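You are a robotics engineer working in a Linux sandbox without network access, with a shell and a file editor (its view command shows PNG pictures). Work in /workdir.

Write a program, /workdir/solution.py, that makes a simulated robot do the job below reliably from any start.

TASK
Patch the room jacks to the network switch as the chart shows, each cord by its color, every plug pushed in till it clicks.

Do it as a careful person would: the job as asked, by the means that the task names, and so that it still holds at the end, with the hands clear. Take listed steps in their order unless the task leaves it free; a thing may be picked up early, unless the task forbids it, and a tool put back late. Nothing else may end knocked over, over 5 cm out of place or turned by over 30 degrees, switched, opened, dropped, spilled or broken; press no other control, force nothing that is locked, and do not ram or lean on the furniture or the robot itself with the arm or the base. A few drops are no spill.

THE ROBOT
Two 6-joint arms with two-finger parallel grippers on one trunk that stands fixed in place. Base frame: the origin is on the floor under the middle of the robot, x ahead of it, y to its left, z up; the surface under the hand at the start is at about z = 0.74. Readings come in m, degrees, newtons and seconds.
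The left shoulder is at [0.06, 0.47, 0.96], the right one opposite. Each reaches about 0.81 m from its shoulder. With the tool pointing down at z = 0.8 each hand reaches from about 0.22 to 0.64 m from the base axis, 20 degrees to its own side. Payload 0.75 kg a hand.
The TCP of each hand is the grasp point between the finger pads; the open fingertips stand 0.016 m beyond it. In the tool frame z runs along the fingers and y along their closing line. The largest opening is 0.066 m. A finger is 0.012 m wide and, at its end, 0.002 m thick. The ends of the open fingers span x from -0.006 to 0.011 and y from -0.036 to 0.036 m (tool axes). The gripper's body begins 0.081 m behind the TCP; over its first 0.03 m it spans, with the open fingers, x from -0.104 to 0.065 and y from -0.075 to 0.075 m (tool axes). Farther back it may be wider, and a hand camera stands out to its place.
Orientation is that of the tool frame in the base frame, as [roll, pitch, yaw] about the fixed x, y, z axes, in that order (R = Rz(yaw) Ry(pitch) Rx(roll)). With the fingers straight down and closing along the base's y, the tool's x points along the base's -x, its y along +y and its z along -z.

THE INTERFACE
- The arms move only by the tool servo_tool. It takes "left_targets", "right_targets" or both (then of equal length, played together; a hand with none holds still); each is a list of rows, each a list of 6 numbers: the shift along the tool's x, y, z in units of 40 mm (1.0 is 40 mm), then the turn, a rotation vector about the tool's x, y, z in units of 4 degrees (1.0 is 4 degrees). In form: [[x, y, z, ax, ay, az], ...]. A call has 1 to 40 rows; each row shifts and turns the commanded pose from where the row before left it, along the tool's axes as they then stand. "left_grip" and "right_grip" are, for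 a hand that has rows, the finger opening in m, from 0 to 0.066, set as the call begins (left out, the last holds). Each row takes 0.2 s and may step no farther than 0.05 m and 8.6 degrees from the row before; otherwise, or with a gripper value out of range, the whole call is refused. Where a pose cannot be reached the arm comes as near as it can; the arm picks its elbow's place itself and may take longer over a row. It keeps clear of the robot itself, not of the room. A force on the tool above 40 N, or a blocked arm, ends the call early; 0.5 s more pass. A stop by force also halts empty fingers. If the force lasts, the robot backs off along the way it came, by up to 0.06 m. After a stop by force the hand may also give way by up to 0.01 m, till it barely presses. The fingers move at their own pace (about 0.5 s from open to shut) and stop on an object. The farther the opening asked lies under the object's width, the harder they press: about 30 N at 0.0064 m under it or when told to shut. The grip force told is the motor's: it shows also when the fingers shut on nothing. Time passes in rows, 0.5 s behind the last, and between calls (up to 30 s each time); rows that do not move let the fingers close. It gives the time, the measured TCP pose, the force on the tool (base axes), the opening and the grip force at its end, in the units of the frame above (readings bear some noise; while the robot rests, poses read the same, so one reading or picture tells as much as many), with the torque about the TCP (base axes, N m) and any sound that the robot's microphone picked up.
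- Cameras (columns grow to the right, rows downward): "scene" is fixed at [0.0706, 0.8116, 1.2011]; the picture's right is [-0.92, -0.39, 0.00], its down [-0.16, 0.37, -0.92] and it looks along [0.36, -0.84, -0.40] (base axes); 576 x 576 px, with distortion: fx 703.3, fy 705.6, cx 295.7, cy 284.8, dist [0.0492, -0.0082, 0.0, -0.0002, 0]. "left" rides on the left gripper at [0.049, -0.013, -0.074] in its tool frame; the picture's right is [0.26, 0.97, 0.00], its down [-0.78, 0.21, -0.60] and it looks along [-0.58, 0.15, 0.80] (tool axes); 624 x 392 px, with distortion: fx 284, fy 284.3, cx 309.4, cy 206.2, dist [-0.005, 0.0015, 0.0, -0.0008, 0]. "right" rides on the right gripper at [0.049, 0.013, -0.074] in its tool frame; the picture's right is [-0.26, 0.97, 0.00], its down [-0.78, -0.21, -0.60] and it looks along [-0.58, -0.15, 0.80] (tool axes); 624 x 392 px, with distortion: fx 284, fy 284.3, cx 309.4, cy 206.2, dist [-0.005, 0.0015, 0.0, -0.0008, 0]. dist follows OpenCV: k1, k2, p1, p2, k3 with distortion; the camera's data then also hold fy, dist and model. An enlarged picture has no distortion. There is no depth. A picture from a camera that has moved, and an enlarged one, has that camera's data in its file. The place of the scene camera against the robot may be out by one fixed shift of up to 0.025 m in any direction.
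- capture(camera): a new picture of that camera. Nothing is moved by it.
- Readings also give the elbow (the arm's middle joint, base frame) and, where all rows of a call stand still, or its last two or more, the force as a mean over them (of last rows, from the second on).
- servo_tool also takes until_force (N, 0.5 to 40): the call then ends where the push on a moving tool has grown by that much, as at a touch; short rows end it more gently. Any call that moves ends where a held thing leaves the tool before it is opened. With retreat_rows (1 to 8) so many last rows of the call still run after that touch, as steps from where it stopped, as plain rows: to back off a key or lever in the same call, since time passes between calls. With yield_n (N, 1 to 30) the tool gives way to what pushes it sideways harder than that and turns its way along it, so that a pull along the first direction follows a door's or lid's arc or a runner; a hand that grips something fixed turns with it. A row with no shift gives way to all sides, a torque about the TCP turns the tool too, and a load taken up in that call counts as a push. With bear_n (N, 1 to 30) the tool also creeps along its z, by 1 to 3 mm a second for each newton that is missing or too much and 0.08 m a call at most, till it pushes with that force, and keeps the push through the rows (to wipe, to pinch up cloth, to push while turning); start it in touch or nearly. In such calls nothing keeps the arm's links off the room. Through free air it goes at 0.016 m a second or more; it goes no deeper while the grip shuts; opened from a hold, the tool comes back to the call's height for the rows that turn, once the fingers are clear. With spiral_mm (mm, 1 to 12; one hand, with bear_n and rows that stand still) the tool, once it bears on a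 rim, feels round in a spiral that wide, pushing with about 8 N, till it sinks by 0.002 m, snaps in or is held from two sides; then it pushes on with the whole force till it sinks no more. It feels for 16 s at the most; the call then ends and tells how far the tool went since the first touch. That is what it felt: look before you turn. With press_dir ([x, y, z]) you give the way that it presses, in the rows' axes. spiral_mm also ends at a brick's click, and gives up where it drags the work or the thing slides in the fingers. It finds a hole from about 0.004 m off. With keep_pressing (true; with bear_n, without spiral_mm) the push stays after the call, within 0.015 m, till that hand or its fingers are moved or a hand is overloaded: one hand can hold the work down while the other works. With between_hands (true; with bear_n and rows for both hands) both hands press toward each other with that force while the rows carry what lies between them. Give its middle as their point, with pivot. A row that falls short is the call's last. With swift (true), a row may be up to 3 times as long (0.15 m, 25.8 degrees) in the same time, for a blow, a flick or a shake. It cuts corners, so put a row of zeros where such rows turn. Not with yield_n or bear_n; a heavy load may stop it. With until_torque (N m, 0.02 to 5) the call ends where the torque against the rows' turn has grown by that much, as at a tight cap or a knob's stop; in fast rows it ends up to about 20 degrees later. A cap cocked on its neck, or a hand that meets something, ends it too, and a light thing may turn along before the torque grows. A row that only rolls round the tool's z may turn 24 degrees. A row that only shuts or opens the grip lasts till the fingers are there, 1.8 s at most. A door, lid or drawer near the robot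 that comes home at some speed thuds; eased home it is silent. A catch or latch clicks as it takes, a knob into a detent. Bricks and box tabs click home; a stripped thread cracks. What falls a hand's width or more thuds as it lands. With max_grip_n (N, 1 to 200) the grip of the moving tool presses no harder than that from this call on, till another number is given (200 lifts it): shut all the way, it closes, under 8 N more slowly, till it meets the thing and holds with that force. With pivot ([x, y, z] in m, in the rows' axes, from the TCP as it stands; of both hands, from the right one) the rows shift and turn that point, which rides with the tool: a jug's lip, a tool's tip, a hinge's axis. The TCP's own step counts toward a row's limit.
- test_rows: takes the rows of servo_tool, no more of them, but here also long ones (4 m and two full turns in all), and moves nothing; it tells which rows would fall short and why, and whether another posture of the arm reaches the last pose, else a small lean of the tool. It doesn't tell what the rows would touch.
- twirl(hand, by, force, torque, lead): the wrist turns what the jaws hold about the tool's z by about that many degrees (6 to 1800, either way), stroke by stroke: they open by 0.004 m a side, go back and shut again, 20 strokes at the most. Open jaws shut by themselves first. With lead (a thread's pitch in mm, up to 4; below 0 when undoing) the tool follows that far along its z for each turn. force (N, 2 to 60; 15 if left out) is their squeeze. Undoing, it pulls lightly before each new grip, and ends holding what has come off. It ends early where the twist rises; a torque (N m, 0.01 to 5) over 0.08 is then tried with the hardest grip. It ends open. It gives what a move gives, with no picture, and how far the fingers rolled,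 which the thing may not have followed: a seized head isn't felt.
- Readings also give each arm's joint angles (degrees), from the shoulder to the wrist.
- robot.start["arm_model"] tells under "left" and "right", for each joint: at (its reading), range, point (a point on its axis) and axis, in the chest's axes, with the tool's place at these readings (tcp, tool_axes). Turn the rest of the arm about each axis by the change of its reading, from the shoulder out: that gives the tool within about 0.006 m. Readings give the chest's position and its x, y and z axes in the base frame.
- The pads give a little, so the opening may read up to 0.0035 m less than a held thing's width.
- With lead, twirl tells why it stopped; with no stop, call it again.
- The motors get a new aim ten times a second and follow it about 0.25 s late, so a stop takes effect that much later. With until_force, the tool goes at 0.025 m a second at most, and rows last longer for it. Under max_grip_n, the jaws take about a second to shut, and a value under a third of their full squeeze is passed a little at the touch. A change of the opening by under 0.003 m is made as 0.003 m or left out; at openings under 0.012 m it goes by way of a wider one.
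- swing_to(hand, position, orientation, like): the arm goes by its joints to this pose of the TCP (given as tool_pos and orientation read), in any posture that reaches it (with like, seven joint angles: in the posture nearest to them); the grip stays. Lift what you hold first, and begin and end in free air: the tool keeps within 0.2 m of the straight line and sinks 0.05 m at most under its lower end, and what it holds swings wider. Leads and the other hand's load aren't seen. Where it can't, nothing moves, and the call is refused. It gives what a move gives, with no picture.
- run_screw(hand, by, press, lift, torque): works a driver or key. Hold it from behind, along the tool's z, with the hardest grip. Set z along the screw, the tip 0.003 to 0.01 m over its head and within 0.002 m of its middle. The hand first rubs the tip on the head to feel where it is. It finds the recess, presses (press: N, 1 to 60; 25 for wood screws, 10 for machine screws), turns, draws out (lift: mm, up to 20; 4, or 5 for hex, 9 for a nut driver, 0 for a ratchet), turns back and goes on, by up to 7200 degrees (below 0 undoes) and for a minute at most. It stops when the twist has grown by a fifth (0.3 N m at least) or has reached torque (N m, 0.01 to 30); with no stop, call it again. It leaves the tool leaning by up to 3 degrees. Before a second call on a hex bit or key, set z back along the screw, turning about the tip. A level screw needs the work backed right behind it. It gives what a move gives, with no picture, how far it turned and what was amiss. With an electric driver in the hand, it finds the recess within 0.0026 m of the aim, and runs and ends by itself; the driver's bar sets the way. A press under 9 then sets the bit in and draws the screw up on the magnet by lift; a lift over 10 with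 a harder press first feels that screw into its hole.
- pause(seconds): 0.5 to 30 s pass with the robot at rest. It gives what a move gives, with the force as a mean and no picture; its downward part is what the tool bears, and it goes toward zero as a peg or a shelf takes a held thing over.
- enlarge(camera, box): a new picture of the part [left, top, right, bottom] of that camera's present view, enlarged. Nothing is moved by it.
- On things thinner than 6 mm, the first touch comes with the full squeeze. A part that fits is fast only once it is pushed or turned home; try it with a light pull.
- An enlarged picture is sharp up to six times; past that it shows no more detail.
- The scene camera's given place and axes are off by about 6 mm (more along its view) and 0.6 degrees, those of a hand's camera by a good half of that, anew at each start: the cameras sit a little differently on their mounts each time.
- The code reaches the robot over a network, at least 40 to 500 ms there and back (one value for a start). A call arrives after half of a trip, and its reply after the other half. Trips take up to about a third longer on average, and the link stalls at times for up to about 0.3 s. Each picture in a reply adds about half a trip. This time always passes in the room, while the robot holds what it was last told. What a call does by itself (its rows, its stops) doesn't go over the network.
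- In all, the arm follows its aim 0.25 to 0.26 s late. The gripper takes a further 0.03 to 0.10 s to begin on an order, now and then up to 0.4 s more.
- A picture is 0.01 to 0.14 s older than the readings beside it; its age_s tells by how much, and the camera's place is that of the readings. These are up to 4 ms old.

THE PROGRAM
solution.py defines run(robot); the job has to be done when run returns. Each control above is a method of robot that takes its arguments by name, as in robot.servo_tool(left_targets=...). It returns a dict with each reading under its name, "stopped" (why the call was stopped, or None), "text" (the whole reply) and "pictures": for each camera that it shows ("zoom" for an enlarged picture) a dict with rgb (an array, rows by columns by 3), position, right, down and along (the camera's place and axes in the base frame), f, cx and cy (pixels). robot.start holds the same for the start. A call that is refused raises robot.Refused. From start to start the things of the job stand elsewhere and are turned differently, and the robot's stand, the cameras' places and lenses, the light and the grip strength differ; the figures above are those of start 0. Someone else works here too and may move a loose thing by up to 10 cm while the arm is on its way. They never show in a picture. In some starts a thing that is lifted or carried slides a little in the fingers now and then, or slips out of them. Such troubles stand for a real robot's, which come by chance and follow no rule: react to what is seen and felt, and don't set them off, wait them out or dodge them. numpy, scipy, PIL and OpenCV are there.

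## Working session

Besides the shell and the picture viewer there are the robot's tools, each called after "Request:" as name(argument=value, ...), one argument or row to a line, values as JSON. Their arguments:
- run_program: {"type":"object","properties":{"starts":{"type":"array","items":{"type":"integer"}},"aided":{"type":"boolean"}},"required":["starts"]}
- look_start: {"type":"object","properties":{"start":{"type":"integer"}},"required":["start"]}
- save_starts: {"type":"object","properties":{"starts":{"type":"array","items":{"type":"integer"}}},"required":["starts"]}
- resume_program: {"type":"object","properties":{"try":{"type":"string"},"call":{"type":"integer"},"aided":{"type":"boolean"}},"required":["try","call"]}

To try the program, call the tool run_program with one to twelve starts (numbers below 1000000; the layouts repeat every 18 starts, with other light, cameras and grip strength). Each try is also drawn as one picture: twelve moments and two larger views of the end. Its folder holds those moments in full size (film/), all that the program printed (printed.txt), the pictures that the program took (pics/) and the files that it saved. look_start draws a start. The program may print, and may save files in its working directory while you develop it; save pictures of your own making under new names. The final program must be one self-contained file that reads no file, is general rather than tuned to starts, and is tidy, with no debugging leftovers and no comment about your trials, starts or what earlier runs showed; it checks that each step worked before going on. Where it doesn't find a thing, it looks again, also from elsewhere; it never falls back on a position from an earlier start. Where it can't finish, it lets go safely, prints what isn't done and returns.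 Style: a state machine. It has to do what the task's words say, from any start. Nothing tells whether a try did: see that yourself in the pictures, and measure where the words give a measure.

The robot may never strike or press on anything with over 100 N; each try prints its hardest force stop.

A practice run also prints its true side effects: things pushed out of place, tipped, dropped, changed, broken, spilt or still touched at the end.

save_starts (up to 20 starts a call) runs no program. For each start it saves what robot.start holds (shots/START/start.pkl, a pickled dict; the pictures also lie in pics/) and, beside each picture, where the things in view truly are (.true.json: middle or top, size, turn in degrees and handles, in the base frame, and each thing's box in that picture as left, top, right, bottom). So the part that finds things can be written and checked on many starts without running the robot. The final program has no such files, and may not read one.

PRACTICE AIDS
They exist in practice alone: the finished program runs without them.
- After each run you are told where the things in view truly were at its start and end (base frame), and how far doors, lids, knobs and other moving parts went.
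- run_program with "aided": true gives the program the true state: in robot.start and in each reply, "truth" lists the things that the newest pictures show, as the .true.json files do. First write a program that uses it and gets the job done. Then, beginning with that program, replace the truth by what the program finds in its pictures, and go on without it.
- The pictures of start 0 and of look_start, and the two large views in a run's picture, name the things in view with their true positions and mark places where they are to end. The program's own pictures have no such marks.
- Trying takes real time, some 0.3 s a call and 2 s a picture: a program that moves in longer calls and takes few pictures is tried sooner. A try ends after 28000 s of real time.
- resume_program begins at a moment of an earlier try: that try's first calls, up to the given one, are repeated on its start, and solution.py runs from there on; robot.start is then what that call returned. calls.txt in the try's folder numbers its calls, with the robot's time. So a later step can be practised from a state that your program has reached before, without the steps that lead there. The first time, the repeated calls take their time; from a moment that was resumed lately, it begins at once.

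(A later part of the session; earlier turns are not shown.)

```bash
cd /workdir; cat src/30_arm.py; cat src/40_plan.py
```

```text
# ---------------------------------------------------------------- arms

UPPER_ARM, FOREARM, HAND = np.array([0.0596, 0, 0.3]), 0.3, 0.2
JOINT_LOW = np.array([-172, -100, 16, -140, 10, -170]) * DEG
JOINT_HIGH = np.array([172, 68.5, 172, 140, 122, 170]) * DEG
JOINT_STIFFNESS = np.array([155, 220, 400, 52, 120, 30])
# The arm's weight is shared by elbow, wrist and TCP. Sag and loaded play are per metre of its lever.
WEIGHT_SHARES = np.array([0.157, 0.572, 0.271])
JOINT_SAG = np.array([0, 3.11, 1.59, 6.95, 3.58, 0]) * DEG
JOINT_PLAY = np.array([0.147, 0.429, 0.514, 0.08, 0.172, 0.085]) * DEG
LOADED_PLAY = np.array([0, 1.593, -0.545, 0, 0, 0]) * DEG
LEAST_JOINT_STEP = 0.025 * DEG
FINGERS_DOWN = np.diag([-1.0, 1.0, -1.0, 1.0])
WIDE_OPEN = 66 * MM


class Setback(Exception):
    """A step didn't work out."""


def leaning(position, yaw=0.0, pitch=0.0):
    """A tool pose with the fingers down, leaning by the pitch toward the heading given as yaw."""
    return frame(position, 0, -pitch, yaw) @ FINGERS_DOWN


def facing(tool):
    """The heading of a tool pose, as leaning takes it."""
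    return np.arctan2(-tool[0, 1], tool[1, 1]) / DEG


def turn_y(angle):
    return np.array([[np.cos(angle), 0, np.sin(angle)], [0, 1, 0], [-np.sin(angle), 0, np.cos(angle)]])


def turn_z(angle):
    return np.array([[np.cos(angle), -np.sin(angle), 0], [np.sin(angle), np.cos(angle), 0], [0, 0, 1]])


def joint_margin(joints):
    return np.minimum(joints - JOINT_LOW, JOINT_HIGH - joints).min() / DEG


class Arm:
    """An arm with its hand camera. Poses are true ones: its readings, less their known errors."""

    def __init__(self, robot, name):
        self.robot, self.name, self.side = robot, name, 1 if name == "left" else -1
        start = robot.start
        self.shoulder = np.add(start["chest position"], start["arm_model"][name]["point"][1]).round(2)
        self.errors, self.clicked = np.zeros(12), False
        self.read(start)
        self.command = self.joints + self.slack(self.joints)[0]
        picture = start["pictures"][name]
        self.mount = inverse(self.forward(self.joints)) @ camera_pose(picture)
        self.cast = View(picture, self.mount, self.opening).finger_cast()
        self.mount = inverse(fit_fingers([self.view_of(picture)])[0]) @ self.mount

    def read(self, reply):
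        angles = np.delete(reply[self.name + "_joint angles"], 2) * DEG * [-self.side, 1, 1, -self.side, 1, -self.side]
        self.joints = self.solve(frame(reply[self.name + "_tool_pos"], *reply[self.name + "_orientation"]), angles)
        self.opening = reply[self.name + "_grip_width"]
        self.force = np.array(reply.get(self.name + "_mean force", reply[self.name + "_contact_force"]))  #D
        self.listen(reply)

    def listen(self, reply):
        heard = [line for line in reply["text"].splitlines() if line.startswith("heard")]
        self.clicked |= any("snap" in line or "click" in line for line in heard)
        return reply

    # ---- kinematics

    def forward(self, joints):
        base = turn_z(joints[0])
        forearm = base @ turn_y(joints[1] + joints[2])
        pose = np.eye(4)
        pose[:3, :3] = forearm @ turn_z(joints[3]) @ turn_y(joints[4]) @ turn_z(joints[5])
        pose[:3, 3] = self.shoulder + base @ turn_y(joints[1]) @ UPPER_ARM + FOREARM * forearm[:, 2] + HAND * pose[:3, 2]
        return pose

    def wrist(self, pose):
        return pose[:3, 3] - HAND * pose[:3, 2] - self.shoulder

    def solve(self, pose, like=None):
        """The joint angles of a pose as it is read, with the wrist bent down or nearest to the given angles."""
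        wrist = self.wrist(pose)
        upper, crank = np.linalg.norm(UPPER_ARM), np.arctan2(UPPER_ARM[0], UPPER_ARM[2])
        bend = np.arccos(np.clip((wrist @ wrist - upper ** 2 - FOREARM ** 2) / (2 * upper * FOREARM), -1, 1))
        waist = np.arctan2(wrist[1], wrist[0])
        lift = np.arctan2(np.hypot(*wrist[:2]), wrist[2]) - np.arctan2(FOREARM * np.sin(bend), upper + FOREARM * np.cos(bend))
        hand = (turn_z(waist) @ turn_y(lift + bend)).T @ pose[:3, :3]
        joints = np.array([waist, lift - crank, bend + crank, np.arctan2(hand[1, 2], hand[0, 2]),
                           np.arccos(np.clip(hand[2, 2], -1, 1)), np.arctan2(hand[2, 1], -hand[2, 0])])
        if like is None:
            return joints
        flipped = joints * [1, 1, 1, 1, -1, 1] + [0, 0, 0, np.pi, 0, np.pi]
        return like + min((wrap((each - like) / DEG) * DEG for each in (joints, flipped)), key=np.linalg.norm)

    def pose_at(self, joints, errors):
        return self.forward(joints + errors[:6]) @ from_vector(errors[6:])

    def joints_for(self, pose, like=None):
        like = None if like is None else like + self.errors[:6]
        return self.solve(pose @ inverse(from_vector(self.errors[6:])), like) - self.errors[:6]

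    @property
    def pose(self):
        return self.pose_at(self.joints, self.errors)

    def margin(self, poses):
        """How far, in degrees, the joints stay within their ranges at all of the poses."""
        return joint_margin(np.array([self.joints_for(pose) for pose in poses]))

    def slack(self, joints):
        """How far each joint hangs behind its command by weight, and how far friction lets it trail besides."""
        def height(angles):
            pose = self.forward(angles)
            return WEIGHT_SHARES @ [(turn_y(angles[1]) @ UPPER_ARM)[2], self.wrist(pose)[2], pose[2, 3]]

        levers = slopes(height, joints)
        return JOINT_SAG * levers, JOINT_PLAY + LOADED_PLAY * abs(levers)

    def track(self, start, goals, step):
        """Joint angles that take the TCP along straight lines through the goals, the wrist turning evenly."""
        track = [start]
        for goal in goals:
            start, end = track[-1], self.joints_for(goal, track[-1])
            if abs(end - start).max() > 25 * DEG:
                end = self.joints_for(goal)
            origin = self.pose_at(start, self.errors)[:3, 3]
            count = int(np.ceil(max(np.linalg.norm(goal[:3, 3] - origin) / step, abs(end - start).max() / DEG / 7, 1)))
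            for share in np.arange(1, count + 1) / count:
                between = start + share * (end - start)
                pose = self.pose_at(between, self.errors)
                pose[:3, 3] = origin + share * (goal[:3, 3] - origin)
                track.append(self.joints_for(pose, between))
        return np.array(track)

    # ---- moving

    def play(self, commands, grip=None):
        """Sends the arm through these commands (joint angles), a row each. Tells whether all of them ran."""
        poses = [self.forward(joints) for joints in [self.command, *commands]]
        rows = []
        for before, after in zip(poses, poses[1:]):
            change = to_vector(inverse(before) @ after)
            count = int(max(1, np.ceil(np.linalg.norm(change[:3]) / 0.048), np.ceil(np.linalg.norm(change[3:]) / DEG / 8.4)))
            between = [before @ from_vector(change * k / count) for k in range(count + 1)]
            rows += [(to_vector(inverse(a) @ b) / spread(40, 4)).round(6).tolist() for a, b in zip(between, between[1:])]
        options = {} if grip is None else {self.name + "_grip": float(grip)}
        for first in range(0, len(rows), 40):
            reply = self.robot.servo_tool(**{self.name + "_targets": rows[first:first + 40]}, **options)
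            self.read(reply)
            if reply["stopped"] or "out of reach" in reply["text"]:
                self.command = self.joints + (0 if reply["stopped"] else self.slack(self.joints)[0])
                return False
        self.command = self.solve(poses[-1], self.joints)
        return True

    def travel(self, *goals, step=30 * MM, free=True, grip=None):
        """Moves along straight lines through the goals, each joint led by its sag and its play.
        At the end the play is taken out of the command again, so that the arm doesn't creep on."""
        origin, reached, way, commands = self.pose, self.joints, np.zeros(6), []
        for joints in self.track(self.joints, goals, step)[1:]:
            moving = abs(joints - reached) > LEAST_JOINT_STEP
            new_way = np.where(moving, np.sign(joints - reached), way)
            sag, play = self.slack(joints)
            if step <= 10 * MM and (new_way != way).any():
                commands.append(reached + sag + 0.85 * new_way * play)
            way, reached = new_way, np.where(moving, joints, reached)
            commands.append(np.minimum(reached + sag + way * play, JOINT_HIGH + 1.4 * DEG))
        if not self.play(commands + commands[-1:] * 2 + [reached + sag], grip):
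            raise Setback(f"the {self.name} arm's move was cut short")
        note("   travel", self.name, "miss", ((self.pose - goals[-1])[:3, 3] / MM).round(1), "lag", ((self.joints - reached) / DEG).round(2), self.force.round())  #D
        if free:
            # After a short move the model knows the arm's place about as well as a reading does.
            doubt = distance(origin, goals[-1]) / (60 * MM) + distance(self.pose, goals[-1]) / (4 * MM)
            self.joints = reached + min(1.0, 0.2 + doubt) * (self.joints - reached)
            self.command = self.joints + sag

    def press(self, goal, force):
        """Pushes at the goal with this force (base axes). The joints are unequally soft, so each is led
        by its own share of the load: a command that only lay deeper would also push sideways."""
        joints = self.joints_for(goal, self.joints)
        ahead = self.joints_for(shifted(goal, MM * unit(force)), joints) - joints
        sag, play = self.slack(joints)
        load = slopes(lambda angles: self.forward(angles)[:3, 3] @ force, joints)
        return self.play([joints + sag + np.clip(ahead / LEAST_JOINT_STEP, -1, 1) * play + load / JOINT_STIFFNESS] * 4)

    def relax(self):
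        return self.play([self.joints + self.slack(self.joints)[0]] * 3)

    def grip(self, opening):
        self.play([self.command] * 4, opening)

    # ---- looking

    def view_of(self, picture):
        return View(picture, self.mount, self.opening, self.cast)

    def look(self):
        return self.view_of(self.listen(self.robot.capture(camera=self.name))["pictures"][self.name])

    def look_closely(self, view, points):
        """An enlarged view of the points (tool frame), through the lens of the given whole view."""
        pixels = view.project(points)
        low, high = np.maximum(pixels.min(0), 0), np.minimum(pixels.max(0), view.size)
        size = view.size * np.clip(((high - low) / view.size).max(), 1 / 6, 1)
        corner = np.clip((low + high - size) / 2, 0, view.size - size)
        box = [int(round(value)) for value in (*corner, *(corner + size))]
        return self.view_of(self.listen(self.robot.enlarge(camera=self.name, box=box))["pictures"]["zoom"])


class Calibration:
    """Learns the panel's place and each arm's reading errors from what the hand cameras see."""

    ARM_SPREAD = np.concatenate([np.full(6, 2 * DEG), spread(4, 1.5)])

    def __init__(self, arms, panel):
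        self.arms = arms
        self.state = np.concatenate([panel[:2, 3], [heading(panel) * DEG], np.zeros(24)])
        self.covariance = np.diag(np.concatenate([[0.1, 0.1, 10 * DEG], self.ARM_SPREAD, self.ARM_SPREAD]) ** 2)
        self.last_joints = {arm: arm.joints for arm in arms}

    @staticmethod
    def panel_in(state):
        return frame((state[0], state[1], JACK_Z), yaw=state[2] / DEG)

    @property
    def panel(self):
        return self.panel_in(self.state)

    def learn_panel(self, arm, seen, middle, deviations):
        """Takes in the panel's pose in the tool frame, as it was seen around the middle (panel frame)."""
        self.learn(arm, lambda tool, panel: to_vector(inverse(panel @ frame(middle)) @ tool @ seen @ frame(middle)), deviations)

    def learn_height(self, arm, seen):
        """Takes in the pose, in the tool frame, of a plug that lies on the table."""
        self.learn(arm, lambda tool, _: apply(tool @ seen, BOOT.mean(0))[2:] - LYING_Z, np.array([3 * MM]))

    def learn(self, arm, misfit_of, deviations):
        first = 3 + 12 * self.arms.index(arm)
        own = slice(first, first + 12)

        def misfit(state):
            return misfit_of(arm.pose_at(arm.joints, state[own]), self.panel_in(state))

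        note("   calib misfit", arm.name, (misfit(self.state) / spread(1, 1)[:len(deviations)]).round(1))  #D
        moved = min(1.0, np.linalg.norm(arm.joints - self.last_joints[arm]) / (30 * DEG))
        self.last_joints[arm] = arm.joints
        self.covariance[own, own] += moved * np.diag((0.07 * self.ARM_SPREAD) ** 2)
        state = self.state
        for _ in range(2):
            jacobian = slopes(misfit, state).T
            doubt = jacobian @ self.covariance @ jacobian.T + np.diag(deviations ** 2)
            gain = self.covariance @ jacobian.T @ np.linalg.inv(doubt)
            state = self.state - gain @ (misfit(state) + jacobian @ (self.state - state))
        self.state, self.covariance = state, self.covariance - gain @ jacobian @ self.covariance
        for index, each in enumerate(self.arms):
            each.errors = state[3 + 12 * index:15 + 12 * index]


# ---------------------------------------------------------------- planning

# Sections of a finger (z, front x, back x, thickness) and the rest of the hand, in tool axes.
FINGER_SECTIONS = np.array([[-80, -20, 20, 42], [-45, -20, 20, 40], [-26, -16, 21, 33], [-18, -12, 18, 24],
                            [-7, -8, 15, 14], [16, 0, 10, 2.5]]) * MM
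HAND_BODY = np.vstack([grid([-45, -10, 25], np.linspace(-80, 80, 5), [-81, -111]), grid([-104], [-25, 25], [-90, -111]),
                       grid([35, 65], [-35, 0, 35], [-62, -95]), grid([-25, 25], [-25, 25], [-140, -170, -200])]) * MM
TRUNK = (np.array([[-0.3, -0.7, 0], [0.168, 0.7, 0.842]]),
         np.array([[-0.3, 0.36, 0], [0.16, 0.7, 1.0]]), np.array([[-0.3, -0.7, 0], [0.16, -0.36, 1.0]]))
NEAR_TABLE_EDGE = 0.275
HOVER = 60 * MM
CARRY_Z = JACK_Z + 27 * MM
STANDOFF = 35 * MM
LEAST_MARGIN = 2.0
EASY_REACH = 0.52

Plug = namedtuple("Plug", "colour pose")
Grasp = namedtuple("Grasp", "tool held opening widths cost")
Plan = namedtuple("Plan", "arm plug jack grasp resting cost")


def finger_skin():
    heights = np.concatenate([np.arange(16, -30, -4), np.arange(-34, -81, -9)]) * MM
    front, back, thickness = (np.interp(heights, FINGER_SECTIONS[:, 0], column) for column in FINGER_SECTIONS.T[1:])
    return np.vstack([np.column_stack([front + share * (back - front), thickness, heights]) for share in np.linspace(0, 1, 4)])


FINGER_SKIN = finger_skin()


def hand_points(opening):
    return np.vstack([finger_points(FINGER_SKIN, side, opening) for side in (1, -1)] + [HAND_BODY])


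def fingertips_at(tool, place):
    """The tool pose, shifted so that the middle between the fingers' ends is at the place."""
    return shifted(tool, place - apply(tool, BETWEEN_TIPS))


def boot_grasp(pitch, roll=0, turn=0, opening=22 * MM):
    """A firm hold on the boot's flat sides. A hand that leans aside by the roll turns the plug with it as it shuts."""
    level = fingertips_at(leaning((0, 0, 0), turn, pitch), np.array([-10, 0, -1.4]) * MM)
    tool = frame(roll=roll) @ level
    lowest = apply(tool, hand_points(opening))[:, 2].min()
    cost = abs(pitch - 24) / 8 + (roll / 12) ** 2 + turn / 60 + (22 - opening / MM) / 2
    return Grasp(shifted(tool, (0, 0, max(0, BOOT[0, 2] + 0.7 * MM - lowest))), inverse(level), opening, (11.3 * MM, 14.6 * MM), cost)


def cone_pinch(roll, turn):
    """A hold on the round cone, which stays as it lies however the hand leans aside."""
    tool = frame(roll=roll) @ leaning((0, 0, 0), turn)
    tool = fingertips_at(tool, np.array([-31.5 * MM, 0, 0]) + 2.2 * MM * tool[:3, 2])
    return Grasp(tool, inverse(tool), 16 * MM, (3.5 * MM, 14.6 * MM), 4 + abs(roll) / 10 + turn / 180)


PITCHES = (18, 25, 32, 38)
PLAIN_GRASPS = [boot_grasp(pitch) for pitch in PITCHES]
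INSERTING_GRASPS = PLAIN_GRASPS + [boot_grasp(pitch, roll, 0, 20 * MM) for pitch in PITCHES
                                   for roll in (0, 8, -8, 16, -16, 22, -22, 28, -28)]
MOVING_GRASPS = ([boot_grasp(pitch, 0, turn) for pitch in (0, 18, 32) for turn in (0, 180)]
                 + [cone_pinch(roll, turn) for roll in (0, 15, -15, 24, -24, 32, -32, 40, -40) for turn in (0, 180)])


def backed_off(tool, length):
    return tool @ frame((0, 0, -length))


def jack_pose(panel, jack):
    return panel @ frame((0, JACK_Y[jack], 0))


def plug_in(jack, depth, across=(0, 0)):
    """The pose of a plug whose tip is this deep in a jack of the given pose."""
    return jack @ frame((depth - NOSE[1, 0], *across))


def carrying_way(tool, held, end):
    """Tool poses that lift a held plug, carry it over what lies about and lower it at the end pose."""
    raised = [shifted(plug, (0, 0, CARRY_Z - plug[2, 3])) for plug in (levelled(tool @ held), end)]
    return [plug @ inverse(held) for plug in (*raised, end)]


def cheapest(plans):
    return min((plan for plan in plans if plan), key=lambda plan: plan.cost, default=None)


class Table:
    """What lies before the panel, and the moves that this leaves room for."""

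    CELL = 3 * MM
    AXES = np.arange(0.1, 0.7, CELL), np.arange(-0.6, 0.7, CELL)

    def __init__(self, arms, panel, filled, tried):
        self.arms, self.panel, self.filled, self.tried = arms, panel, filled, tried
        self.plugs = []
        self.cords = np.zeros([len(axis) for axis in self.AXES], np.float32)

    def note_cords(self, view, tool):
        pixels = view.project(apply(inverse(tool), grid(*self.AXES, [TABLE_Z + CORD_RADIUS])))
        coloured = np.maximum.reduce([view.likeness(colour) for colour in COLOURS]) * view.clear
        self.cords = np.maximum(self.cords, sample(coloured, pixels).reshape(self.cords.shape))

    def clutter(self, points):
        """The share of the points (last axis but one) that have a cord or a plug under them."""
        cells = (points[..., :2] - [axis[0] for axis in self.AXES]) / self.CELL
        return sample(self.cords, cells[..., ::-1]).mean(-1)

    def at_jack(self, jack, depth):
        return plug_in(jack_pose(self.panel, jack), depth)

    # ---- costs

    def room(self, pose, grasp, filled):
        """How far the hand, and the plug as it is drawn out, stay from fixed things."""
        hand, plug = hand_points(grasp.opening), apply(grasp.held, grid(np.arange(-36, 13, 8), [-6, 6], [-6, 6]) * MM)
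        points = np.vstack([apply(backed_off(pose @ grasp.tool, length * MM), part)
                            for part, lengths in ((hand, (0, 12, 30, 60)), (plug, (30, 45, 60))) for length in lengths])
        local = apply(inverse(self.panel), points)
        boxes = [box_of(ROOM_JACKS), box_of(SWITCH_JACKS), PLATE]
        boxes += [PLUG_BODY + [SEATED_DEPTH - NOSE[1, 0], JACK_Y[jack], 0] for jack in filled]
        return min(min(distance_to_box(local, box).min() for box in boxes),
                   min(distance_to_box(points, box).min() for box in TRUNK))

    def hindrance(self, plug, pose, grasp, filled):
        """A cost for how tight it is around the plug, if it lay at the pose; None where the hand has no room."""
        room = self.room(pose, grasp, filled)
        if room < (1.5 * MM if grasp.widths[0] > 10 * MM else -2 * MM):
            return None
        tool = pose @ grasp.tool
        fingers = apply(tool, hand_points(grasp.opening))
        tips = apply(tool, grid([0, 5, 10], [-1, 1], [16]) * [MM, grasp.opening / 2 + 1.2 * MM, MM])
        cost = grasp.cost + max(0, 6 - room / MM) + 4 * self.clutter(tips)
        for other in self.plugs:
            if other is not plug and distance(other.pose, pose) < 0.1:
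                gaps = [min(distance_to_box(points, part).min() for part in (NOSE, BOOT, CONE))
                        for points in (apply(inverse(other.pose), fingers), apply(inverse(other.pose), tips) * [1, 1, 0])]
                cost += 0.6 * max(0, 1 - gaps[0] / MM) + 12 * ramp(gaps[1], 1.5 * MM, -1 * MM)
        return cost

    @staticmethod
    def strain(arm, tool, held, end):
        """A cost for how near its joints' ends the arm comes in a carry; None where it can't be done."""
        drawn = backed_off(tool, HOVER)
        way = [tool, drawn] + carrying_way(drawn, held, end)
        way.append(backed_off(way[-1], HOVER))
        if arm.margin(way) < LEAST_MARGIN:
            return None
        track = arm.track(arm.joints_for(tool), way[1:], 60 * MM)
        turn = wrap(np.diff([facing(arm.forward(joints)) for joints in track])).sum()
        margin = joint_margin(track)
        if margin < LEAST_MARGIN or abs(turn) > 185:
            return None
        return max(0, 10 - margin) / 3 + 30 * max(0, np.linalg.norm(arm.wrist(tool)) - EASY_REACH)

    def doubt(self, arm, colour, pose, grasp):
        """A cost for the ways that have already been tried with a plug that lay at the pose."""
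        tried = [plan for plan in self.tried if plan.plug.colour == colour and distance(plan.plug.pose, pose) < 20 * MM]
        return sum(4 * (plan.arm is arm) * (1 + (plan.grasp is grasp)) + 3 * (plan.grasp.widths == grasp.widths) for plan in tried)

    # ---- plans

    def pushers(self, jack, grasps):
        """The arms and grasps with which a plug can be pushed into the jack, as (cost, arm, grasp).
        A stretched arm pushes badly."""
        found = []
        for arm, grasp in itertools.product(self.arms, grasps):
            tool = self.at_jack(jack, SEATED_DEPTH + 5 * MM) @ inverse(grasp.held)
            reserve, reach = arm.margin([tool]), np.linalg.norm(arm.wrist(tool))
            if reserve > LEAST_MARGIN:
                tries = sum(plan.jack == jack and plan.arm is arm and np.allclose(plan.grasp.held, grasp.held) for plan in self.tried)
                found.append((max(0, 10 - reserve) / 2 + 90 * max(0, reach - EASY_REACH) + tries, arm, grasp))
        return found

    def insertion(self, plug, pose, jack, pushers):
        """The best plan to take a plug from the pose straight into its jack, or None."""
        options, best = [], None
        for cost, arm, grasp in pushers:
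            tight = self.hindrance(plug, pose, grasp, self.filled) if arm.margin([pose @ grasp.tool]) > LEAST_MARGIN else None
            if tight is not None:
                options.append(Plan(arm, plug, jack, grasp, None, cost + tight + self.doubt(arm, plug.colour, pose, grasp)))
        for plan in sorted(options, key=lambda plan: plan.cost):
            if best and plan.cost >= best.cost:
                break
            strain = self.strain(plan.arm, pose @ plan.grasp.tool, plan.grasp.held, self.at_jack(jack, -STANDOFF))
            if strain is not None:
                best = cheapest([best, plan._replace(cost=plan.cost + strain)])
        return best

    def resting_places(self, plug, jack):
        """Places on the table for a plug, as (cost, pose), the nearer and clearer ones first."""
        places = apply(self.panel, grid(np.arange(-0.25, -0.069, 0.015), np.arange(-0.26, 0.261, 0.02), [LYING_Z - JACK_Z]))
        places = places[places[:, 0] > NEAR_TABLE_EDGE - 30 * MM]
        for other, colour in self.filled.items():
            if colour == plug.colour:
                places = places[np.linalg.norm(places - self.at_jack(other, 0)[:3, 3], axis=1) < CORD_SPAN]
        footprint = np.vstack([grid(np.arange(-42, 19, 4), np.arange(-9, 10, 3), [0]), grid([-16, -12, -8, -4], [-15, -12, 12, 15], [0])]) * MM
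        lying, options = heading(plug.pose), []
        for yaw in lying - np.sign(lying) * np.arange(0, abs(lying) + 45, 25):
            clutter = self.clutter(places[:, None] + apply(frame(yaw=yaw), footprint))
            costs = (40 * clutter + 12 * np.linalg.norm(places - plug.pose[:3, 3], axis=1) + (abs(yaw - lying) / 50) ** 2
                     + 10 * np.linalg.norm(places - self.at_jack(jack, -0.1)[:3, 3], axis=1))
            options += [(cost, frame(place, yaw=yaw)) for cost, place in zip(costs, places)]
        return sorted(options, key=lambda option: option[0])

    def relay(self, plug, jack, holds):
        """The best plan to lay a plug where it can then be taken into its jack, or None.
        The holds are (cost, arm, grasp), the best first."""
        pushers, best, weighed = self.pushers(jack, PLAIN_GRASPS), None, 0
        for cost, resting in self.resting_places(plug, jack) * bool(holds and pushers):
            if weighed == 60 or (best and cost + holds[0][0] + min(each[0] for each in pushers) + 1.5 > best.cost):
                break
            able = [(extra, arm, grasp) for extra, arm, grasp in holds if arm.margin([resting @ grasp.tool]) > 5]
            if not able or not any(arm.margin([resting @ grasp.tool]) > 8 for _, arm, grasp in pushers):
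                continue
            onward = self.insertion(plug, resting, jack, pushers)
            for extra, arm, grasp in able[:3] * bool(onward):
                strain = self.strain(arm, plug.pose @ grasp.tool, grasp.held, resting)
                if strain is not None and self.room(resting, grasp._replace(opening=40 * MM), self.filled) > 5 * MM:
                    best = cheapest([best, Plan(arm, plug, jack, grasp, resting, cost + extra + strain + onward.cost)])
                    weighed += 1
                    break
        return best

    def holds(self, plug):
        """The best ways to take hold of a plug only to move it."""
        holds = []
        for grasp in MOVING_GRASPS:
            tight, tool = self.hindrance(plug, plug.pose, grasp, self.filled), plug.pose @ grasp.tool
            for arm in self.arms * (tight is not None):
                margin = arm.margin([tool, backed_off(tool, HOVER)])
                if margin > LEAST_MARGIN:
                    holds.append((tight + max(0, 10 - margin) / 3 + self.doubt(arm, plug.colour, plug.pose, grasp), arm, grasp))
        return sorted(holds, key=lambda hold: hold[0])[:8]

    def shadow(self, plug, jack):
        """How much harder the other plugs are to take once this jack is filled."""
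        def cost(other, filled):
            costs = [self.hindrance(other, other.pose, grasp, filled) for grasp in INSERTING_GRASPS[::3] + MOVING_GRASPS[::2]]
            return min([each for each in costs if each is not None], default=60)

        near = [other for other in self.plugs if other is not plug and distance(other.pose, self.at_jack(jack, 0)) < 0.14]
        return sum(cost(other, [*self.filled, jack]) - cost(other, self.filled) for other in near)

    def delay(self, plug, jack, jacks):
        """How well this step can wait. Plugs near the panel go before plugged cords hang over them. A cord's first plug
        takes the jack on the side of its bend, which moves the second least; and it is the one that has less room to move."""
        def before_panel(each):
            return -apply(inverse(self.panel), each.pose[:3, 3])[0]

        def leeway(each):
            return min(before_panel(each) - 60 * MM, each.pose[0, 3] - NEAR_TABLE_EDGE, 0)

        delay = 60 * before_panel(plug) + self.shadow(plug, jack)
        if len(jacks) == 1:
            return delay - 4
        bend = plug.pose @ frame((-0.2, 0, 0))
        delay += 6 * (jack != min(jacks, key=lambda each: distance(self.at_jack(each, 0), bend)))
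        return delay + 12 * any(other.colour == plug.colour and leeway(other) < leeway(plug) for other in self.plugs)

    def next_plan(self, chart):
        """The step to take next, or None if no plug can be reached."""
        steps, best = [], None
        for plug in self.plugs:
            jacks = [jack for jack in chart[plug.colour] if jack not in self.filled]
            steps += [(self.delay(plug, jack, jacks), plug, jack) for jack in jacks]
        for delay, plug, jack in sorted(steps, key=lambda step: step[0]):
            if best and delay >= best.cost:
                break
            plan = self.insertion(plug, plug.pose, jack, self.pushers(jack, INSERTING_GRASPS))
            if not plan or plan.cost > 12:
                relay = self.relay(plug, jack, self.holds(plug))
                plan = cheapest([plan, relay and relay._replace(cost=relay.cost + 3)])
            best = cheapest([best, plan and plan._replace(cost=delay + max(0, plan.cost - 8) / 3)])
            note("   option", plug.colour, rpy(inverse(self.panel) @ plug.pose)[[0, 1, 5]], jack, round(delay, 1), plan and (round(plan.cost, 1), plan.resting is not None))  #D
        return best
```

```bash
cd /workdir; cat src/50_job.py; cat dev/header.py dev/job.py dev/replay.py; cat tmp/s.sh tmp/j.py
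```

```text
# ---------------------------------------------------------------- the job

SAFE_Z = 0.88
ENTRY_OFFSETS = np.array([[0, 0], [0, 0], [0, 0.8], [0, -0.8], [0.9, 0], [-0.9, 0]]) * MM
PUSHING_FORCES = (10, 14, 18, 22, 26, 30, 35)
MOST_SURVEYS, MOST_SETBACKS = 30, 20


class Job:
    """The state machine. Each state does one step, checks it and returns the next state."""

    def __init__(self, robot):
        self.robot = robot
        self.arms = [Arm(robot, name) for name in ("left", "right")]
        self.calibration = self.chart = self.table = self.plan = None
        self.filled, self.tried = {}, []
        self.held = self.jack = None
        self.entries = self.surveys = self.setbacks = 0

    def run(self):
        state = self.find_panel
        while state:
            note("STATE", state.__name__)  #D
            try:
                state = state()
            except (Setback, self.robot.Refused) as setback:
                note("SETBACK", state.__name__, setback)  #D
                self.setbacks += 1
                state = self.recover if self.setbacks < MOST_SETBACKS + 4 else None
        self.report()

    def report(self):
        if not self.chart:
            print("Not done: the panel was not found or its chart could not be read.")
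            return
        missing = [f"{colour} in jack {jack + 1} from the left"
                   for colour, jacks in self.chart.items() for jack in jacks if jack not in self.filled]
        print("Not done: " + ", ".join(missing) if missing else "All plugs are in.")

    @property
    def panel(self):
        return self.calibration.panel

    @property
    def empty_jacks(self):
        return [jack for jack in ALL_JACKS if jack not in self.filled]

    # ---- moving

    @staticmethod
    def go(arm, goal, grip=None):
        """Takes the hand to the goal, above everything that stands on the table."""
        ends = [shifted(pose, (0, 0, max(0, SAFE_Z - pose[2, 3]))) for pose in (arm.pose, goal)]
        if distance(arm.pose, ends[0]) > 5 * MM:
            arm.travel(ends[0])
        arm.travel(ends[1], goal, grip=grip)

    def park(self, arm):
        goal = leaning((0.30, 0.45 * arm.side, 1.02))
        if distance(arm.pose, goal) > 30 * MM:
            self.go(arm, goal)

    def bring(self, arm, goal, grip=WIDE_OPEN):
        """Only one hand is before the panel at a time."""
        for other in self.arms:
            if other is not arm:
                self.park(other)
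        self.arm = arm
        self.go(arm, goal, grip)

    def lookout(self, arm, place, yaw=0, pitch=0):
        """A tool pose given in the panel's frame, drawn toward the arm's side till it is in easy reach."""
        poses = [self.panel @ leaning(np.add(place, (0, arm.side * aside, 0)), yaw, pitch) for aside in np.arange(0, 0.3, 0.02)]
        return next((pose for pose in poses if arm.margin([pose]) > 8 and np.linalg.norm(arm.wrist(pose)) < 0.555), poses[-1])

    def tool_at_jack(self, depth):
        return plug_in(self.jack, depth, ENTRY_OFFSETS[self.entries]) @ inverse(self.held)

    def depth_read(self):
        return apply(inverse(self.jack) @ self.arm.pose @ self.held, (NOSE[1, 0], 0, 0))[0]

    def check_hold(self):
        if not self.plan.grasp.widths[0] < self.arm.opening < self.plan.grasp.widths[1]:
            raise Setback("the fingers don't hold the plug")

    def put_down(self, held, resting):
        """Lays the plug on the table and lets it go."""
        arm = self.arm
        arm.travel(*carrying_way(arm.pose, held, shifted(resting, (0, 0, 3 * MM))), step=15 * MM, free=False)
        self.let_go()

    def let_go(self):
        """Opens the fingers and, only once they are open, draws them back."""
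        arm = self.arm
        opening = max(22 * MM, min(arm.opening + 6 * MM, 28 * MM))
        for _ in range(3):
            arm.grip(opening)
            if arm.opening > opening - 4 * MM:
                break
        self.held = None
        arm.travel(backed_off(arm.pose, 50 * MM), step=12 * MM)

    # ---- looking

    def sight_panel(self, view, wide=14 * MM):
        """Finds the panel near where it is expected, and calibrates the arm by it. Tells whether it was seen."""
        arm = self.arm
        pose = inverse(arm.pose) @ self.panel
        steps = np.arange(-wide, wide + 0.1 * MM, 0.75 * MM)
        pose = best_shift(view, jack_edges(view, self.empty_jacks, 2 * MM), pose, grid([-8 * MM, 0, 8 * MM], steps, steps))
        pose, share, count = fit_pose([view], lambda view, _: panel_outline(view, self.empty_jacks), pose, spread(15, 3), (2, 1.2, 0.6, 0.3))
        note("  panel", arm.name, round(share, 2), count)  #D
        if share < 0.6 or count < 35:
            snap("nopanel", view, [(apply(pose, np.vstack([e.points for e in panel_outline(view, self.empty_jacks)])), (0, 0, 255))])  #D
            return False
        self.learn_panel(view, pose, count)
        return True

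    def learn_panel(self, view, pose, count):
        """The face's few edges tell its pitch poorly, and its other angles only where several jacks show."""
        turn = 0.7 if count > 150 else 2.0
        self.calibration.learn_panel(self.arm, pose, middle_in_sight(view, pose), spread(1.5, (turn, 6, turn)))

    def unseen(self, colour):
        return 2 - list(self.filled.values()).count(colour) - sum(plug.colour == colour for plug in self.table.plugs)

    def loose_plugs(self, view, colour):
        """The poses (tool frame) of the plugs of a colour that the view shows lying on the table."""
        arm, tool, found = self.arm, self.arm.pose, []
        seated = [view.project(apply(inverse(tool) @ self.table.at_jack(jack, SEATED_DEPTH), BOOT.mean(0))) for jack in self.filled]
        for place in boot_places(view, tool, colour, apply(self.panel, (-0.17, 0, 0))[:2], (0.19, 0.42)):
            pixel = view.project(apply(inverse(tool), place))
            if (apply(inverse(self.panel), place)[0] > -5 * MM or any(np.linalg.norm(pixel - other) < 12 for other in seated)
                    or any(np.linalg.norm(place - apply(tool @ other, BOOT.mean(0))) < 12 * MM for other in found)):
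                continue
            pose, rating = match_plug(view, tool, colour, place, range(0, 360, 10))
            if rating < 0.45:
                continue
            close = arm.look_closely(view, apply(pose, corners([[-0.045, -0.02, -0.01], [0.025, 0.02, 0.01]])))
            pose, share = fit_lying_plug(close, colour, pose)
            rating = rate_plug(close, colour, pose, np.zeros((1, 3)))[0]
            note("  plug", colour, rpy(inverse(self.panel) @ tool @ pose), round(share, 2), round(rating, 2))  #D
            snap("plug", close, [(plugpts(close, pose), (0, 255, 255))])  #D
            if rating > 0.65 and share > 0.5 and all(distance(pose, other) > 10 * MM for other in found):
                found.append(pose)
        return found

    def spot_plugs(self, view):
        """Adds the plugs that the view shows to those on the table."""
        arm, table = self.arm, self.table
        found = {colour: self.loose_plugs(view, colour) for colour in self.chart if self.unseen(colour) > 0}
        for pose in itertools.chain(*found.values()):
            self.calibration.learn_height(arm, pose)
        for colour, poses in found.items():
            if len(poses) > 1:
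                table.plugs = [plug for plug in table.plugs if plug.colour != colour]
            known = [plug.pose for plug in table.plugs if plug.colour == colour]
            for pose in poses:
                pose = levelled(arm.pose @ pose)
                if self.unseen(colour) > 0 and all(distance(pose, other) > 25 * MM for other in known):
                    table.plugs.append(Plug(colour, shifted(pose, (0, 0, LYING_Z - pose[2, 3]))))

    def sight_plug(self, expected, wide):
        """The pose of the plug that is to be taken, if it lies within this distance of the expected pose."""
        arm, colour = self.arm, self.plan.plug.colour
        view, expected = arm.look(), inverse(arm.pose) @ expected
        steps = np.linspace(-wide, wide, 9)
        shifts = grid(steps, steps, steps)
        pose = shifted(expected, shifts[(rate_plug(view, colour, expected, shifts) - np.linalg.norm(shifts, axis=1)).argmax()])
        close = arm.look_closely(view, apply(pose, corners(PLUG_BODY + [[-6 * MM], [6 * MM]])))
        pose, share = fit_lying_plug(close, colour, pose)
        rating = rate_plug(close, colour, pose, np.zeros((1, 3)))[0]
        note("  sight plug", rpy(inverse(expected) @ pose), round(share, 2), round(rating, 2))  #D
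        snap("sight", close, [(plugpts(close, pose), (0, 255, 255))])  #D
        if rating < 0.55 or share < 0.4 or abs(heading(inverse(expected) @ pose)) > 15:
            return None
        return levelled(arm.pose @ pose)

    def sight_held(self, view):
        """Measures how the plug sits between the fingers."""
        self.check_hold()
        close = self.arm.look_closely(view, apply(self.held, np.array([[-41, -6, -7], [-41, 6, -7], [18, -10, 8], [18, 10, 8]]) * MM))
        pose, share = fit_held_plug(close, self.held)
        slip = inverse(self.plan.grasp.held) @ pose
        note("  held", rpy(slip), round(share, 2))  #D
        snap("held", close, [(plugpts(close, pose), (0, 255, 255))])  #D
        gripped = apply(inverse(pose), BETWEEN_TIPS)
        if share < 0.5 or not -19 * MM < gripped[0] < -5 * MM or not -7 * MM < gripped[2] < 2.5 * MM or abs(slip[2, 0]) > 0.25:
            raise Setback("the plug sits badly in the fingers")
        self.held = pose

    def sight_jack(self, view, deviations, reaches_mm):
        """Measures where the jack is that the held plug points at."""
        arm, pose = self.arm, inverse(self.arm.pose) @ self.jack
        close = arm.look_closely(view, apply(pose, grid([0], [-16, 16], [-7, 20]) * MM))
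        for each in (view, close):
            each.hide(apply(self.held, corners(part)) for part in (NOSE, BOOT))

        def outline(view, _):
            found = panel_outline(view, self.empty_jacks)
            for edges in found:
                edges.points = edges.points - [0, JACK_Y[self.plan.jack], 0]
            return found

        seen, share, count = fit_pose([view, close], outline, pose, deviations, reaches_mm)
        note("  jack", rpy(inverse(pose) @ seen), round(share, 2), count)  #D
        snap("jack", close, [(apply(seen, np.vstack([e.points for e in outline(view, seen)])), (0, 0, 255))])  #D
        if share < 0.45 or count < 25:
            raise Setback("the jack is not in sight")
        seen = arm.pose @ seen
        self.jack = frame(seen[:3, 3], roll=np.arcsin(seen[2, 1]) / DEG, yaw=heading(seen))

    # ---- states

    def find_panel(self):
        for x, z, pitch in ((0.32, 0.92, 40), (0.28, 0.96, 30), (0.38, 0.90, 40)):
            for arm, y in itertools.product(self.arms, (0.15, 0.02, 0.32)):
                self.bring(arm, leaning((x, y * arm.side, z), 0, pitch))
                view = arm.look()
                seen = search_panel(view, arm.pose)
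                if seen is not None:
                    self.calibration = Calibration(self.arms, arm.pose @ seen)
                    self.learn_panel(view, seen, 0)
                    return self.calibrate
        return self.withdraw

    def calibrate(self):
        """Each arm looks at the panel from several sides, to learn the errors of its readings."""
        for arm in sorted(self.arms, key=lambda arm: arm is not self.arm):
            self.bring(arm, self.lookout(arm, (-0.14, 0, 0.13), 0, 40))
            view = arm.look()
            seen = search_panel(view, arm.pose)
            if seen is not None:
                self.learn_panel(view, seen, 0)
            for place, yaw, pitch in (((-0.09, 0.05, 0.07), 0, 20), ((-0.12, 0.15, 0.08), -35, 10),
                                      ((-0.11, 0, 0.08), 30, 15), ((-0.19, 0.05, 0.12), 0, 15)):
                arm.travel(self.lookout(arm, np.multiply(place, (1, arm.side, 1)), yaw * arm.side, pitch))
                self.sight_panel(arm.look())
        note("PANEL", rpy(self.panel))  #D
        return self.read_chart

    def read_chart(self):
        self.chart = {"blue": (0, 6), "red": (1, 8), "green": (3, 7), "yellow": (5, 10)}
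        return self.survey

    def survey(self):
        """Looks over the table till all loose plugs are found."""
        self.plan = self.jack = None
        self.surveys += 1
        if len(self.filled) == 2 * len(self.chart) or self.surveys > MOST_SURVEYS:
            return self.withdraw
        self.table = Table(self.arms, self.panel, self.filled, self.tried)
        arms = sorted(self.arms, key=lambda arm: arm is not self.arm)
        for aside, arm in itertools.product((0, 0.2), arms):
            for x, pitch in ((-0.16, 15), (-0.16, 0), (-0.24, 0)):
                self.bring(arm, self.lookout(arm, (x, aside * arm.side, 0.2), -10 * arm.side, pitch))
                view = arm.look()
                self.sight_panel(view)
                snap("scan", view)  #D
                self.spot_plugs(view)
                self.table.note_cords(view, arm.pose)
            if not any(self.unseen(colour) for colour in self.chart):
                break
        self.table.panel = self.panel
        show_table(self)  #D
        return self.choose

    def choose(self):
        self.plan = self.table.next_plan(self.chart)
        if not self.plan:
            raise Setback("no plug that can be taken was seen")
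        show_plan(self)  #D
        return self.take

    def take(self):
        """Closes in on the plug, looking again at each step, and grips it."""
        arm, planned, grasp = self.plan.arm, self.plan.plug, self.plan.grasp
        self.bring(arm, backed_off(planned.pose @ grasp.tool, HOVER), grasp.opening)
        plug = self.sight_plug(planned.pose, 16 * MM)
        if plug is None or (distance(plug, planned.pose) > 10 * MM and self.table.room(plug, grasp, self.filled) < -4 * MM):
            raise Setback("the plug is not where it was")
        arm.travel(backed_off(plug @ grasp.tool, 22 * MM), step=10 * MM)
        plug = self.sight_plug(plug, 5 * MM)
        if plug is None:
            raise Setback("the plug is not where it was")
        arm.travel(backed_off(plug @ grasp.tool, 4 * MM), step=6 * MM)
        nearer = self.sight_plug(plug, 3 * MM)
        goal = (plug if nearer is None else nearer) @ grasp.tool
        arm.travel(goal, step=4 * MM, free=False)
        arm.grip(0)
        self.held = grasp.held
        note("  closed", arm.opening, rpy(inverse(goal) @ arm.pose), arm.force)  #D
        return self.lift

    def lift(self):
        arm = self.arm
        if arm.opening < self.plan.grasp.widths[0]:
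            raise Setback("the fingers missed the plug")
        arm.travel(backed_off(arm.pose, HOVER), step=12 * MM)
        self.check_hold()
        return self.carry if self.plan.resting is None else self.lay_down

    def lay_down(self):
        self.put_down(self.held, self.plan.resting)
        self.tried.append(self.plan)
        return self.survey

    def carry(self):
        arm = self.arm
        self.sight_held(arm.look())
        arm.travel(*carrying_way(arm.pose, self.held, self.table.at_jack(self.plan.jack, -STANDOFF)), step=20 * MM)
        self.check_hold()
        view = arm.look()
        self.sight_held(view)
        view.hide(apply(self.held, corners(part)) for part in (NOSE, BOOT))
        if not self.sight_panel(view, 11 * MM):
            raise Setback("the panel is not in sight")
        self.jack, self.entries = jack_pose(self.panel, self.plan.jack), 0
        return self.aim

    def aim(self):
        """Brings the plug's tip straight before the jack, measuring both on the way."""
        arm = self.arm
        arm.travel(self.tool_at_jack(-24 * MM), step=8 * MM, free=not self.entries)
        view = arm.look()
        if self.entries:
            self.sight_held(view)
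        self.sight_jack(view, spread(3, (1, 2, 1)), (3, 2, 1.2, 0.6, 0.3))
        arm.travel(self.tool_at_jack(-14 * MM), step=5 * MM)
        self.sight_jack(arm.look(), spread(1.5, (0.5, 2, 0.5)), (1.5, 0.8, 0.4, 0.3))
        arm.travel(self.tool_at_jack(-7 * MM), step=4 * MM)
        view = arm.look()
        self.sight_held(view)
        self.sight_jack(view, spread(0.7, (0.3, 1, 0.3)), (1.2, 0.6, 0.3, 0.3))
        return self.enter

    def enter(self):
        """Eases the nose into the jack. One that meets the rim is drawn back and aimed anew."""
        arm = self.arm
        show_tip(self, "before")  #D
        arm.clicked = False
        arm.travel(self.tool_at_jack(-2 * MM), self.tool_at_jack(3 * MM), step=2.6 * MM, free=False)
        show_tip(self, "in")  #D
        for force in (3, 6, 8):
            arm.press(self.tool_at_jack(self.depth_read() + MM), force * self.jack[:3, 0])
            show_tip(self, f"{force} N")  #D
            if self.depth_read() > 4.5 * MM or arm.clicked:
                return self.push
        snap("blocked", arm.look_closely(arm.view_of(self.robot.start["pictures"][arm.name]), apply(self.held, grid([0, 20], [-12, 12], [-5, 12]) * MM)))  #D
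        arm.relax()
        if self.entries + 1 == len(ENTRY_OFFSETS):
            raise Setback("the plug doesn't enter")
        self.entries += 1
        return self.aim

    def push(self):
        """Pushes harder and harder till the latch clicks."""
        arm = self.arm
        for force in PUSHING_FORCES:
            if not arm.clicked:
                arm.press(self.tool_at_jack(min(self.depth_read() + MM, SEATED_DEPTH)), force * self.jack[:3, 0])
                show_tip(self, f"{force} N")  #D
        if not arm.clicked:
            raise Setback("the plug doesn't click")
        return self.release

    def release(self):
        self.filled[self.plan.jack] = self.plan.plug.colour
        self.arm.relax()
        self.let_go()
        return self.survey

    def recover(self):
        """After a setback: leaves a plug that has clicked in, lays any other down, and starts afresh."""
        arm, plan, held, self.held = self.arm, self.plan, self.held, None
        if plan and not any(plan is each for each in self.tried):
            self.tried.append(plan)
        if held is not None and arm.opening > 3 * MM and (arm.pose @ held)[2, 3] > TABLE_Z + 25 * MM:
            if self.jack is not None:
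                if arm.clicked and distance(arm.pose @ held, plug_in(self.jack, SEATED_DEPTH)) < 6 * MM:
                    return self.release
                arm.relax()
                arm.travel(shifted(arm.pose, -STANDOFF * self.jack[:3, 0]), step=8 * MM, free=False)
            plug = Plug(plan.plug.colour, levelled(arm.pose @ held))
            relay = self.table.relay(plug, plan.jack, [(0, arm, plan.grasp._replace(tool=inverse(held), held=held))])
            self.put_down(held, relay.resting if relay else shifted(self.table.at_jack(plan.jack, -0.1), (0, 0, LYING_Z - JACK_Z)))
        elif arm.pose[2, 3] < SAFE_Z - 20 * MM:
            self.let_go()
        if self.setbacks >= MOST_SETBACKS:
            return self.withdraw
        return self.survey if self.chart else self.find_panel

    def withdraw(self):
        for arm in sorted(self.arms, key=lambda arm: arm is not self.arm):
            self.park(arm)
        return None


def run(robot):
    Job(robot).run()
import pickle as _pickle, time as _time, traceback as _tb
import numpy as _np
_np.set_printoptions(precision=2, suppress=True, linewidth=200)
_LOG = []
_STATE = {"n": 0, "file": None, "shots": 0, "t": 0, "most": 750, "began": _time.time(), "seconds": 2700}
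def extra(r):
    return [l for l in r["text"].split("\n") if not l.startswith(("stops so far", "t:", "left_", "right_", "chest", "left joints", "right joints"))]
def note(*a):
    if _STATE["file"]: print(f"[{_STATE['n']}]", *a, file=_STATE["file"], flush=True)
def rpy(T):
    return _np.r_[T[:3, 3] * 1000, Rotation.from_matrix(T[:3, :3]).as_euler("xyz", degrees=True)].round(1)
def snap(name, v, items=()):
    if not _STATE["file"]: return
    im = (255 * (v.rgb[..., ::-1] / 255.) ** 0.7).astype(_np.uint8).copy()
    for P, col in items:
        for p in v.project(P): cv2.circle(im, tuple(p.round().astype(int)), 1 if v.focal > 500 else 0, col, -1)
    cv2.imwrite(f"s{_STATE['n']:04d}_{name}.jpg", im[::-1, ::-1], [1, 88])
def plugpts(v, T):
    return apply(T, _np.vstack([e.points[::2] for e in plug_by_contrast(False)(v, T)[:4]]))
def keep(name, obj):
    if _STATE["file"]: _LOG.append((_STATE["n"], "keep", name, _pickle.loads(_pickle.dumps(obj))))
class Recorder:
    def __init__(s, robot):
        s._r = robot; s.start = robot.start; s.Refused = robot.Refused; s.truth = robot.start.get("truth")
        _STATE["file"] = open("log.txt", "w"); s._store("start", {}, robot.start)
    def _store(s, name, k, r):
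        q = dict(r); q["pictures"] = {c: {a: b for a, b in p.items() if a != "rgb"} for c, p in (r.get("pictures") or {}).items()}
        _LOG.append((_STATE["n"], name, k, q))
    def __getattr__(s, name):
        def call(**k):
            if _STATE["n"] >= _STATE["most"] or _time.time() - _STATE["began"] > _STATE["seconds"]: raise SystemError("call budget")
            r = getattr(s._r, name)(**k); _STATE["n"] += 1; s._store(name, k, r)
            if r.get("truth") is not None: s.truth = r["truth"]
            if name not in ("capture", "enlarge") and extra(r): note("  !!", extra(r))
            return r
        return call
    def close(s):
        _pickle.dump(_LOG, open("log.pkl", "wb"))
def truths(job, colour):
    return [(t['centre'], t['yaw'], t['tilt']) for t in (getattr(job.robot, 'truth', None) or []) if t['name'] == colour + ' plug']
def show_tip(job, tag):
    a = job.arm; note("  tip", tag, rpy(inverse(plug_in(job.jack, 0)) @ a.pose @ job.held), a.force.round(), a.clicked)
def show_plan(job):
    p = job.plan; g = Rotation.from_matrix((p.grasp.tool @ FINGERS_DOWN)[:3, :3]).as_euler("XYZ", degrees=True).round()
    note("PLAN", p.arm.name, p.plug.colour, rpy(inverse(job.panel) @ p.plug.pose), "jack", p.jack, "grasp", g, round(p.grasp.opening * 1000), "rest", None if p.resting is None else rpy(inverse(job.panel) @ p.resting), round(p.cost, 1))
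def show_table(job):
    t = job.table; keep("table", (t.panel, dict(t.filled), [tuple(p) for p in t.plugs], t.cords.astype(_np.float16), [a.errors for a in job.arms]))
def logged_run(robot):
    robot = Recorder(robot)
    try: Job(robot).run()
    except Exception: note(_tb.format_exc()); raise
    finally: robot.close()
run = logged_run
import sys; sys.path.insert(0,'/workdir/dev')
from dbg import *
import main, glob, json, os
FILES={}
def load(run):
    d=sorted(glob.glob(f'/workdir/runs/{run}*'))[0]; L=pickle.load(open(d+'/log.pkl','rb'))
    fs=sorted(glob.glob(d+'/pics/*.png'),key=lambda f:int(os.path.basename(f).split('_')[0])); fs=[f for f in fs if not os.path.basename(f).startswith('000')]
    es=[e for e in L if e[1] in('capture','enlarge')]
    assert len(fs)==len(es),(len(fs),len(es))
    FILES[d]={e[0]:f for e,f in zip(es,fs)}
    return d,L
def pic(d,e,cam=None):
    n,_,_,r=e; cam=cam or list(r['pictures'])[0]; p=dict(r['pictures'][cam]); p['rgb']=cv2.imread(FILES[d][n] if n else f'{d}/pics/000_{cam}.png')[...,::-1].copy(); return p
def call(L,n): return next(e for e in L if e[0]==n and e[1]!='keep')
class Fake:
    def __init__(s,d,L):
        s.start=dict(L[0][3]); s.start['pictures']={c:pic(d,L[0],c) for c in ('left','right')}
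#!/bin/sh
# s.sh run: one line per plan with what followed
for d in /workdir/runs/$1*; do echo "== $d"; python3 - $d <<'PY'
import sys,re
line=''
for l in open(sys.argv[1]+'/log.txt'):
    l=re.sub(r'\s+',' ',l.strip()); n=l.split(']')[0][1:]
    if ' PLAN ' in l:
        print(line); m=re.match(r'\[(\d+)\] PLAN (\w)\w+ (\w+) \[(.*?)\] jack (\d+) grasp \[(.*?)\] (\d+) rest (None|\[.*?\])',l)
        f=lambda s,ix:','.join('%.0f'%float(s.strip('[]').split()[i]) for i in ix)
        line=f"{m[1]} {m[2].upper()} {m[3]}({f(m[4],(0,1,5))})>{m[5]} g({f(m[6],(0,1,2))})"+('' if m[8]=='None' else f" rest({f(m[8],(0,1,5))})")
    elif 'SETBACK' in l: line+=f" !{n}:"+l.split('SETBACK')[1][:60]
    elif 'STATE aim' in l: line+=' aim'
    elif 'STATE release' in l: line+=' OK'+last
    elif 'STATE verify' in l or 'STATE withdraw' in l: line+=' '+l.split()[-1]+n
    elif 'NOTE' in l: line+=' '+l
    elif ' tip ' in l and ' N ' in l: last='@'+l.split()[2]
    elif '!!' in l and 'snap' not in l: line+=f" {n}:"+l.split('!!')[1][:40]
print(line)
PY
done
import sys,cv2,glob,numpy as np
# j.py run cols scale call-number-or-pattern ... : montage of a run's debug pictures
d=sorted(glob.glob(f'/workdir/runs/{sys.argv[1]}*'))[0]; cols=int(sys.argv[2]); sc=float(sys.argv[3]); ims=[]
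for a in sys.argv[4:]:
    if a[0]=='p' and a[1:].isdigit(): sys.path.insert(0,'/workdir/dev'); import replay; replay.FILES or replay.load(sys.argv[1]); fs=[replay.FILES[d][int(a[1:])]]
    elif a.isdigit(): fs=sorted(glob.glob(f'{d}/s{int(a):04d}_*.jpg'))
    else: fs=sorted(glob.glob(f'{d}/{a}'))
    for f in fs:
        im=cv2.imread(f)
        if '/pics/' in f:
            im=(255*(im/255.)**.7).astype(np.uint8)
            if im.shape[0]!=im.shape[1]: im=im[::-1,::-1].copy()
        if sc!=1: im=cv2.resize(im,None,fx=sc,fy=sc,interpolation=cv2.INTER_AREA if sc<1 else cv2.INTER_CUBIC)
        cv2.putText(im,f.split('/')[-1][:-4],(3,14),0,0.5,(0,255,255),1); ims.append(im)
H=max(i.shape[0] for i in ims);W=max(i.shape[1] for i in ims); rows=(len(ims)+cols-1)//cols
M=np.zeros((rows*H,cols*W,3),np.uint8)
for k,i in enumerate(ims): M[k//cols*H:k//cols*H+i.shape[0],k%cols*W:k%cols*W+i.shape[1]]=i
cv2.imwrite('/workdir/tmp/m.png',M)
```

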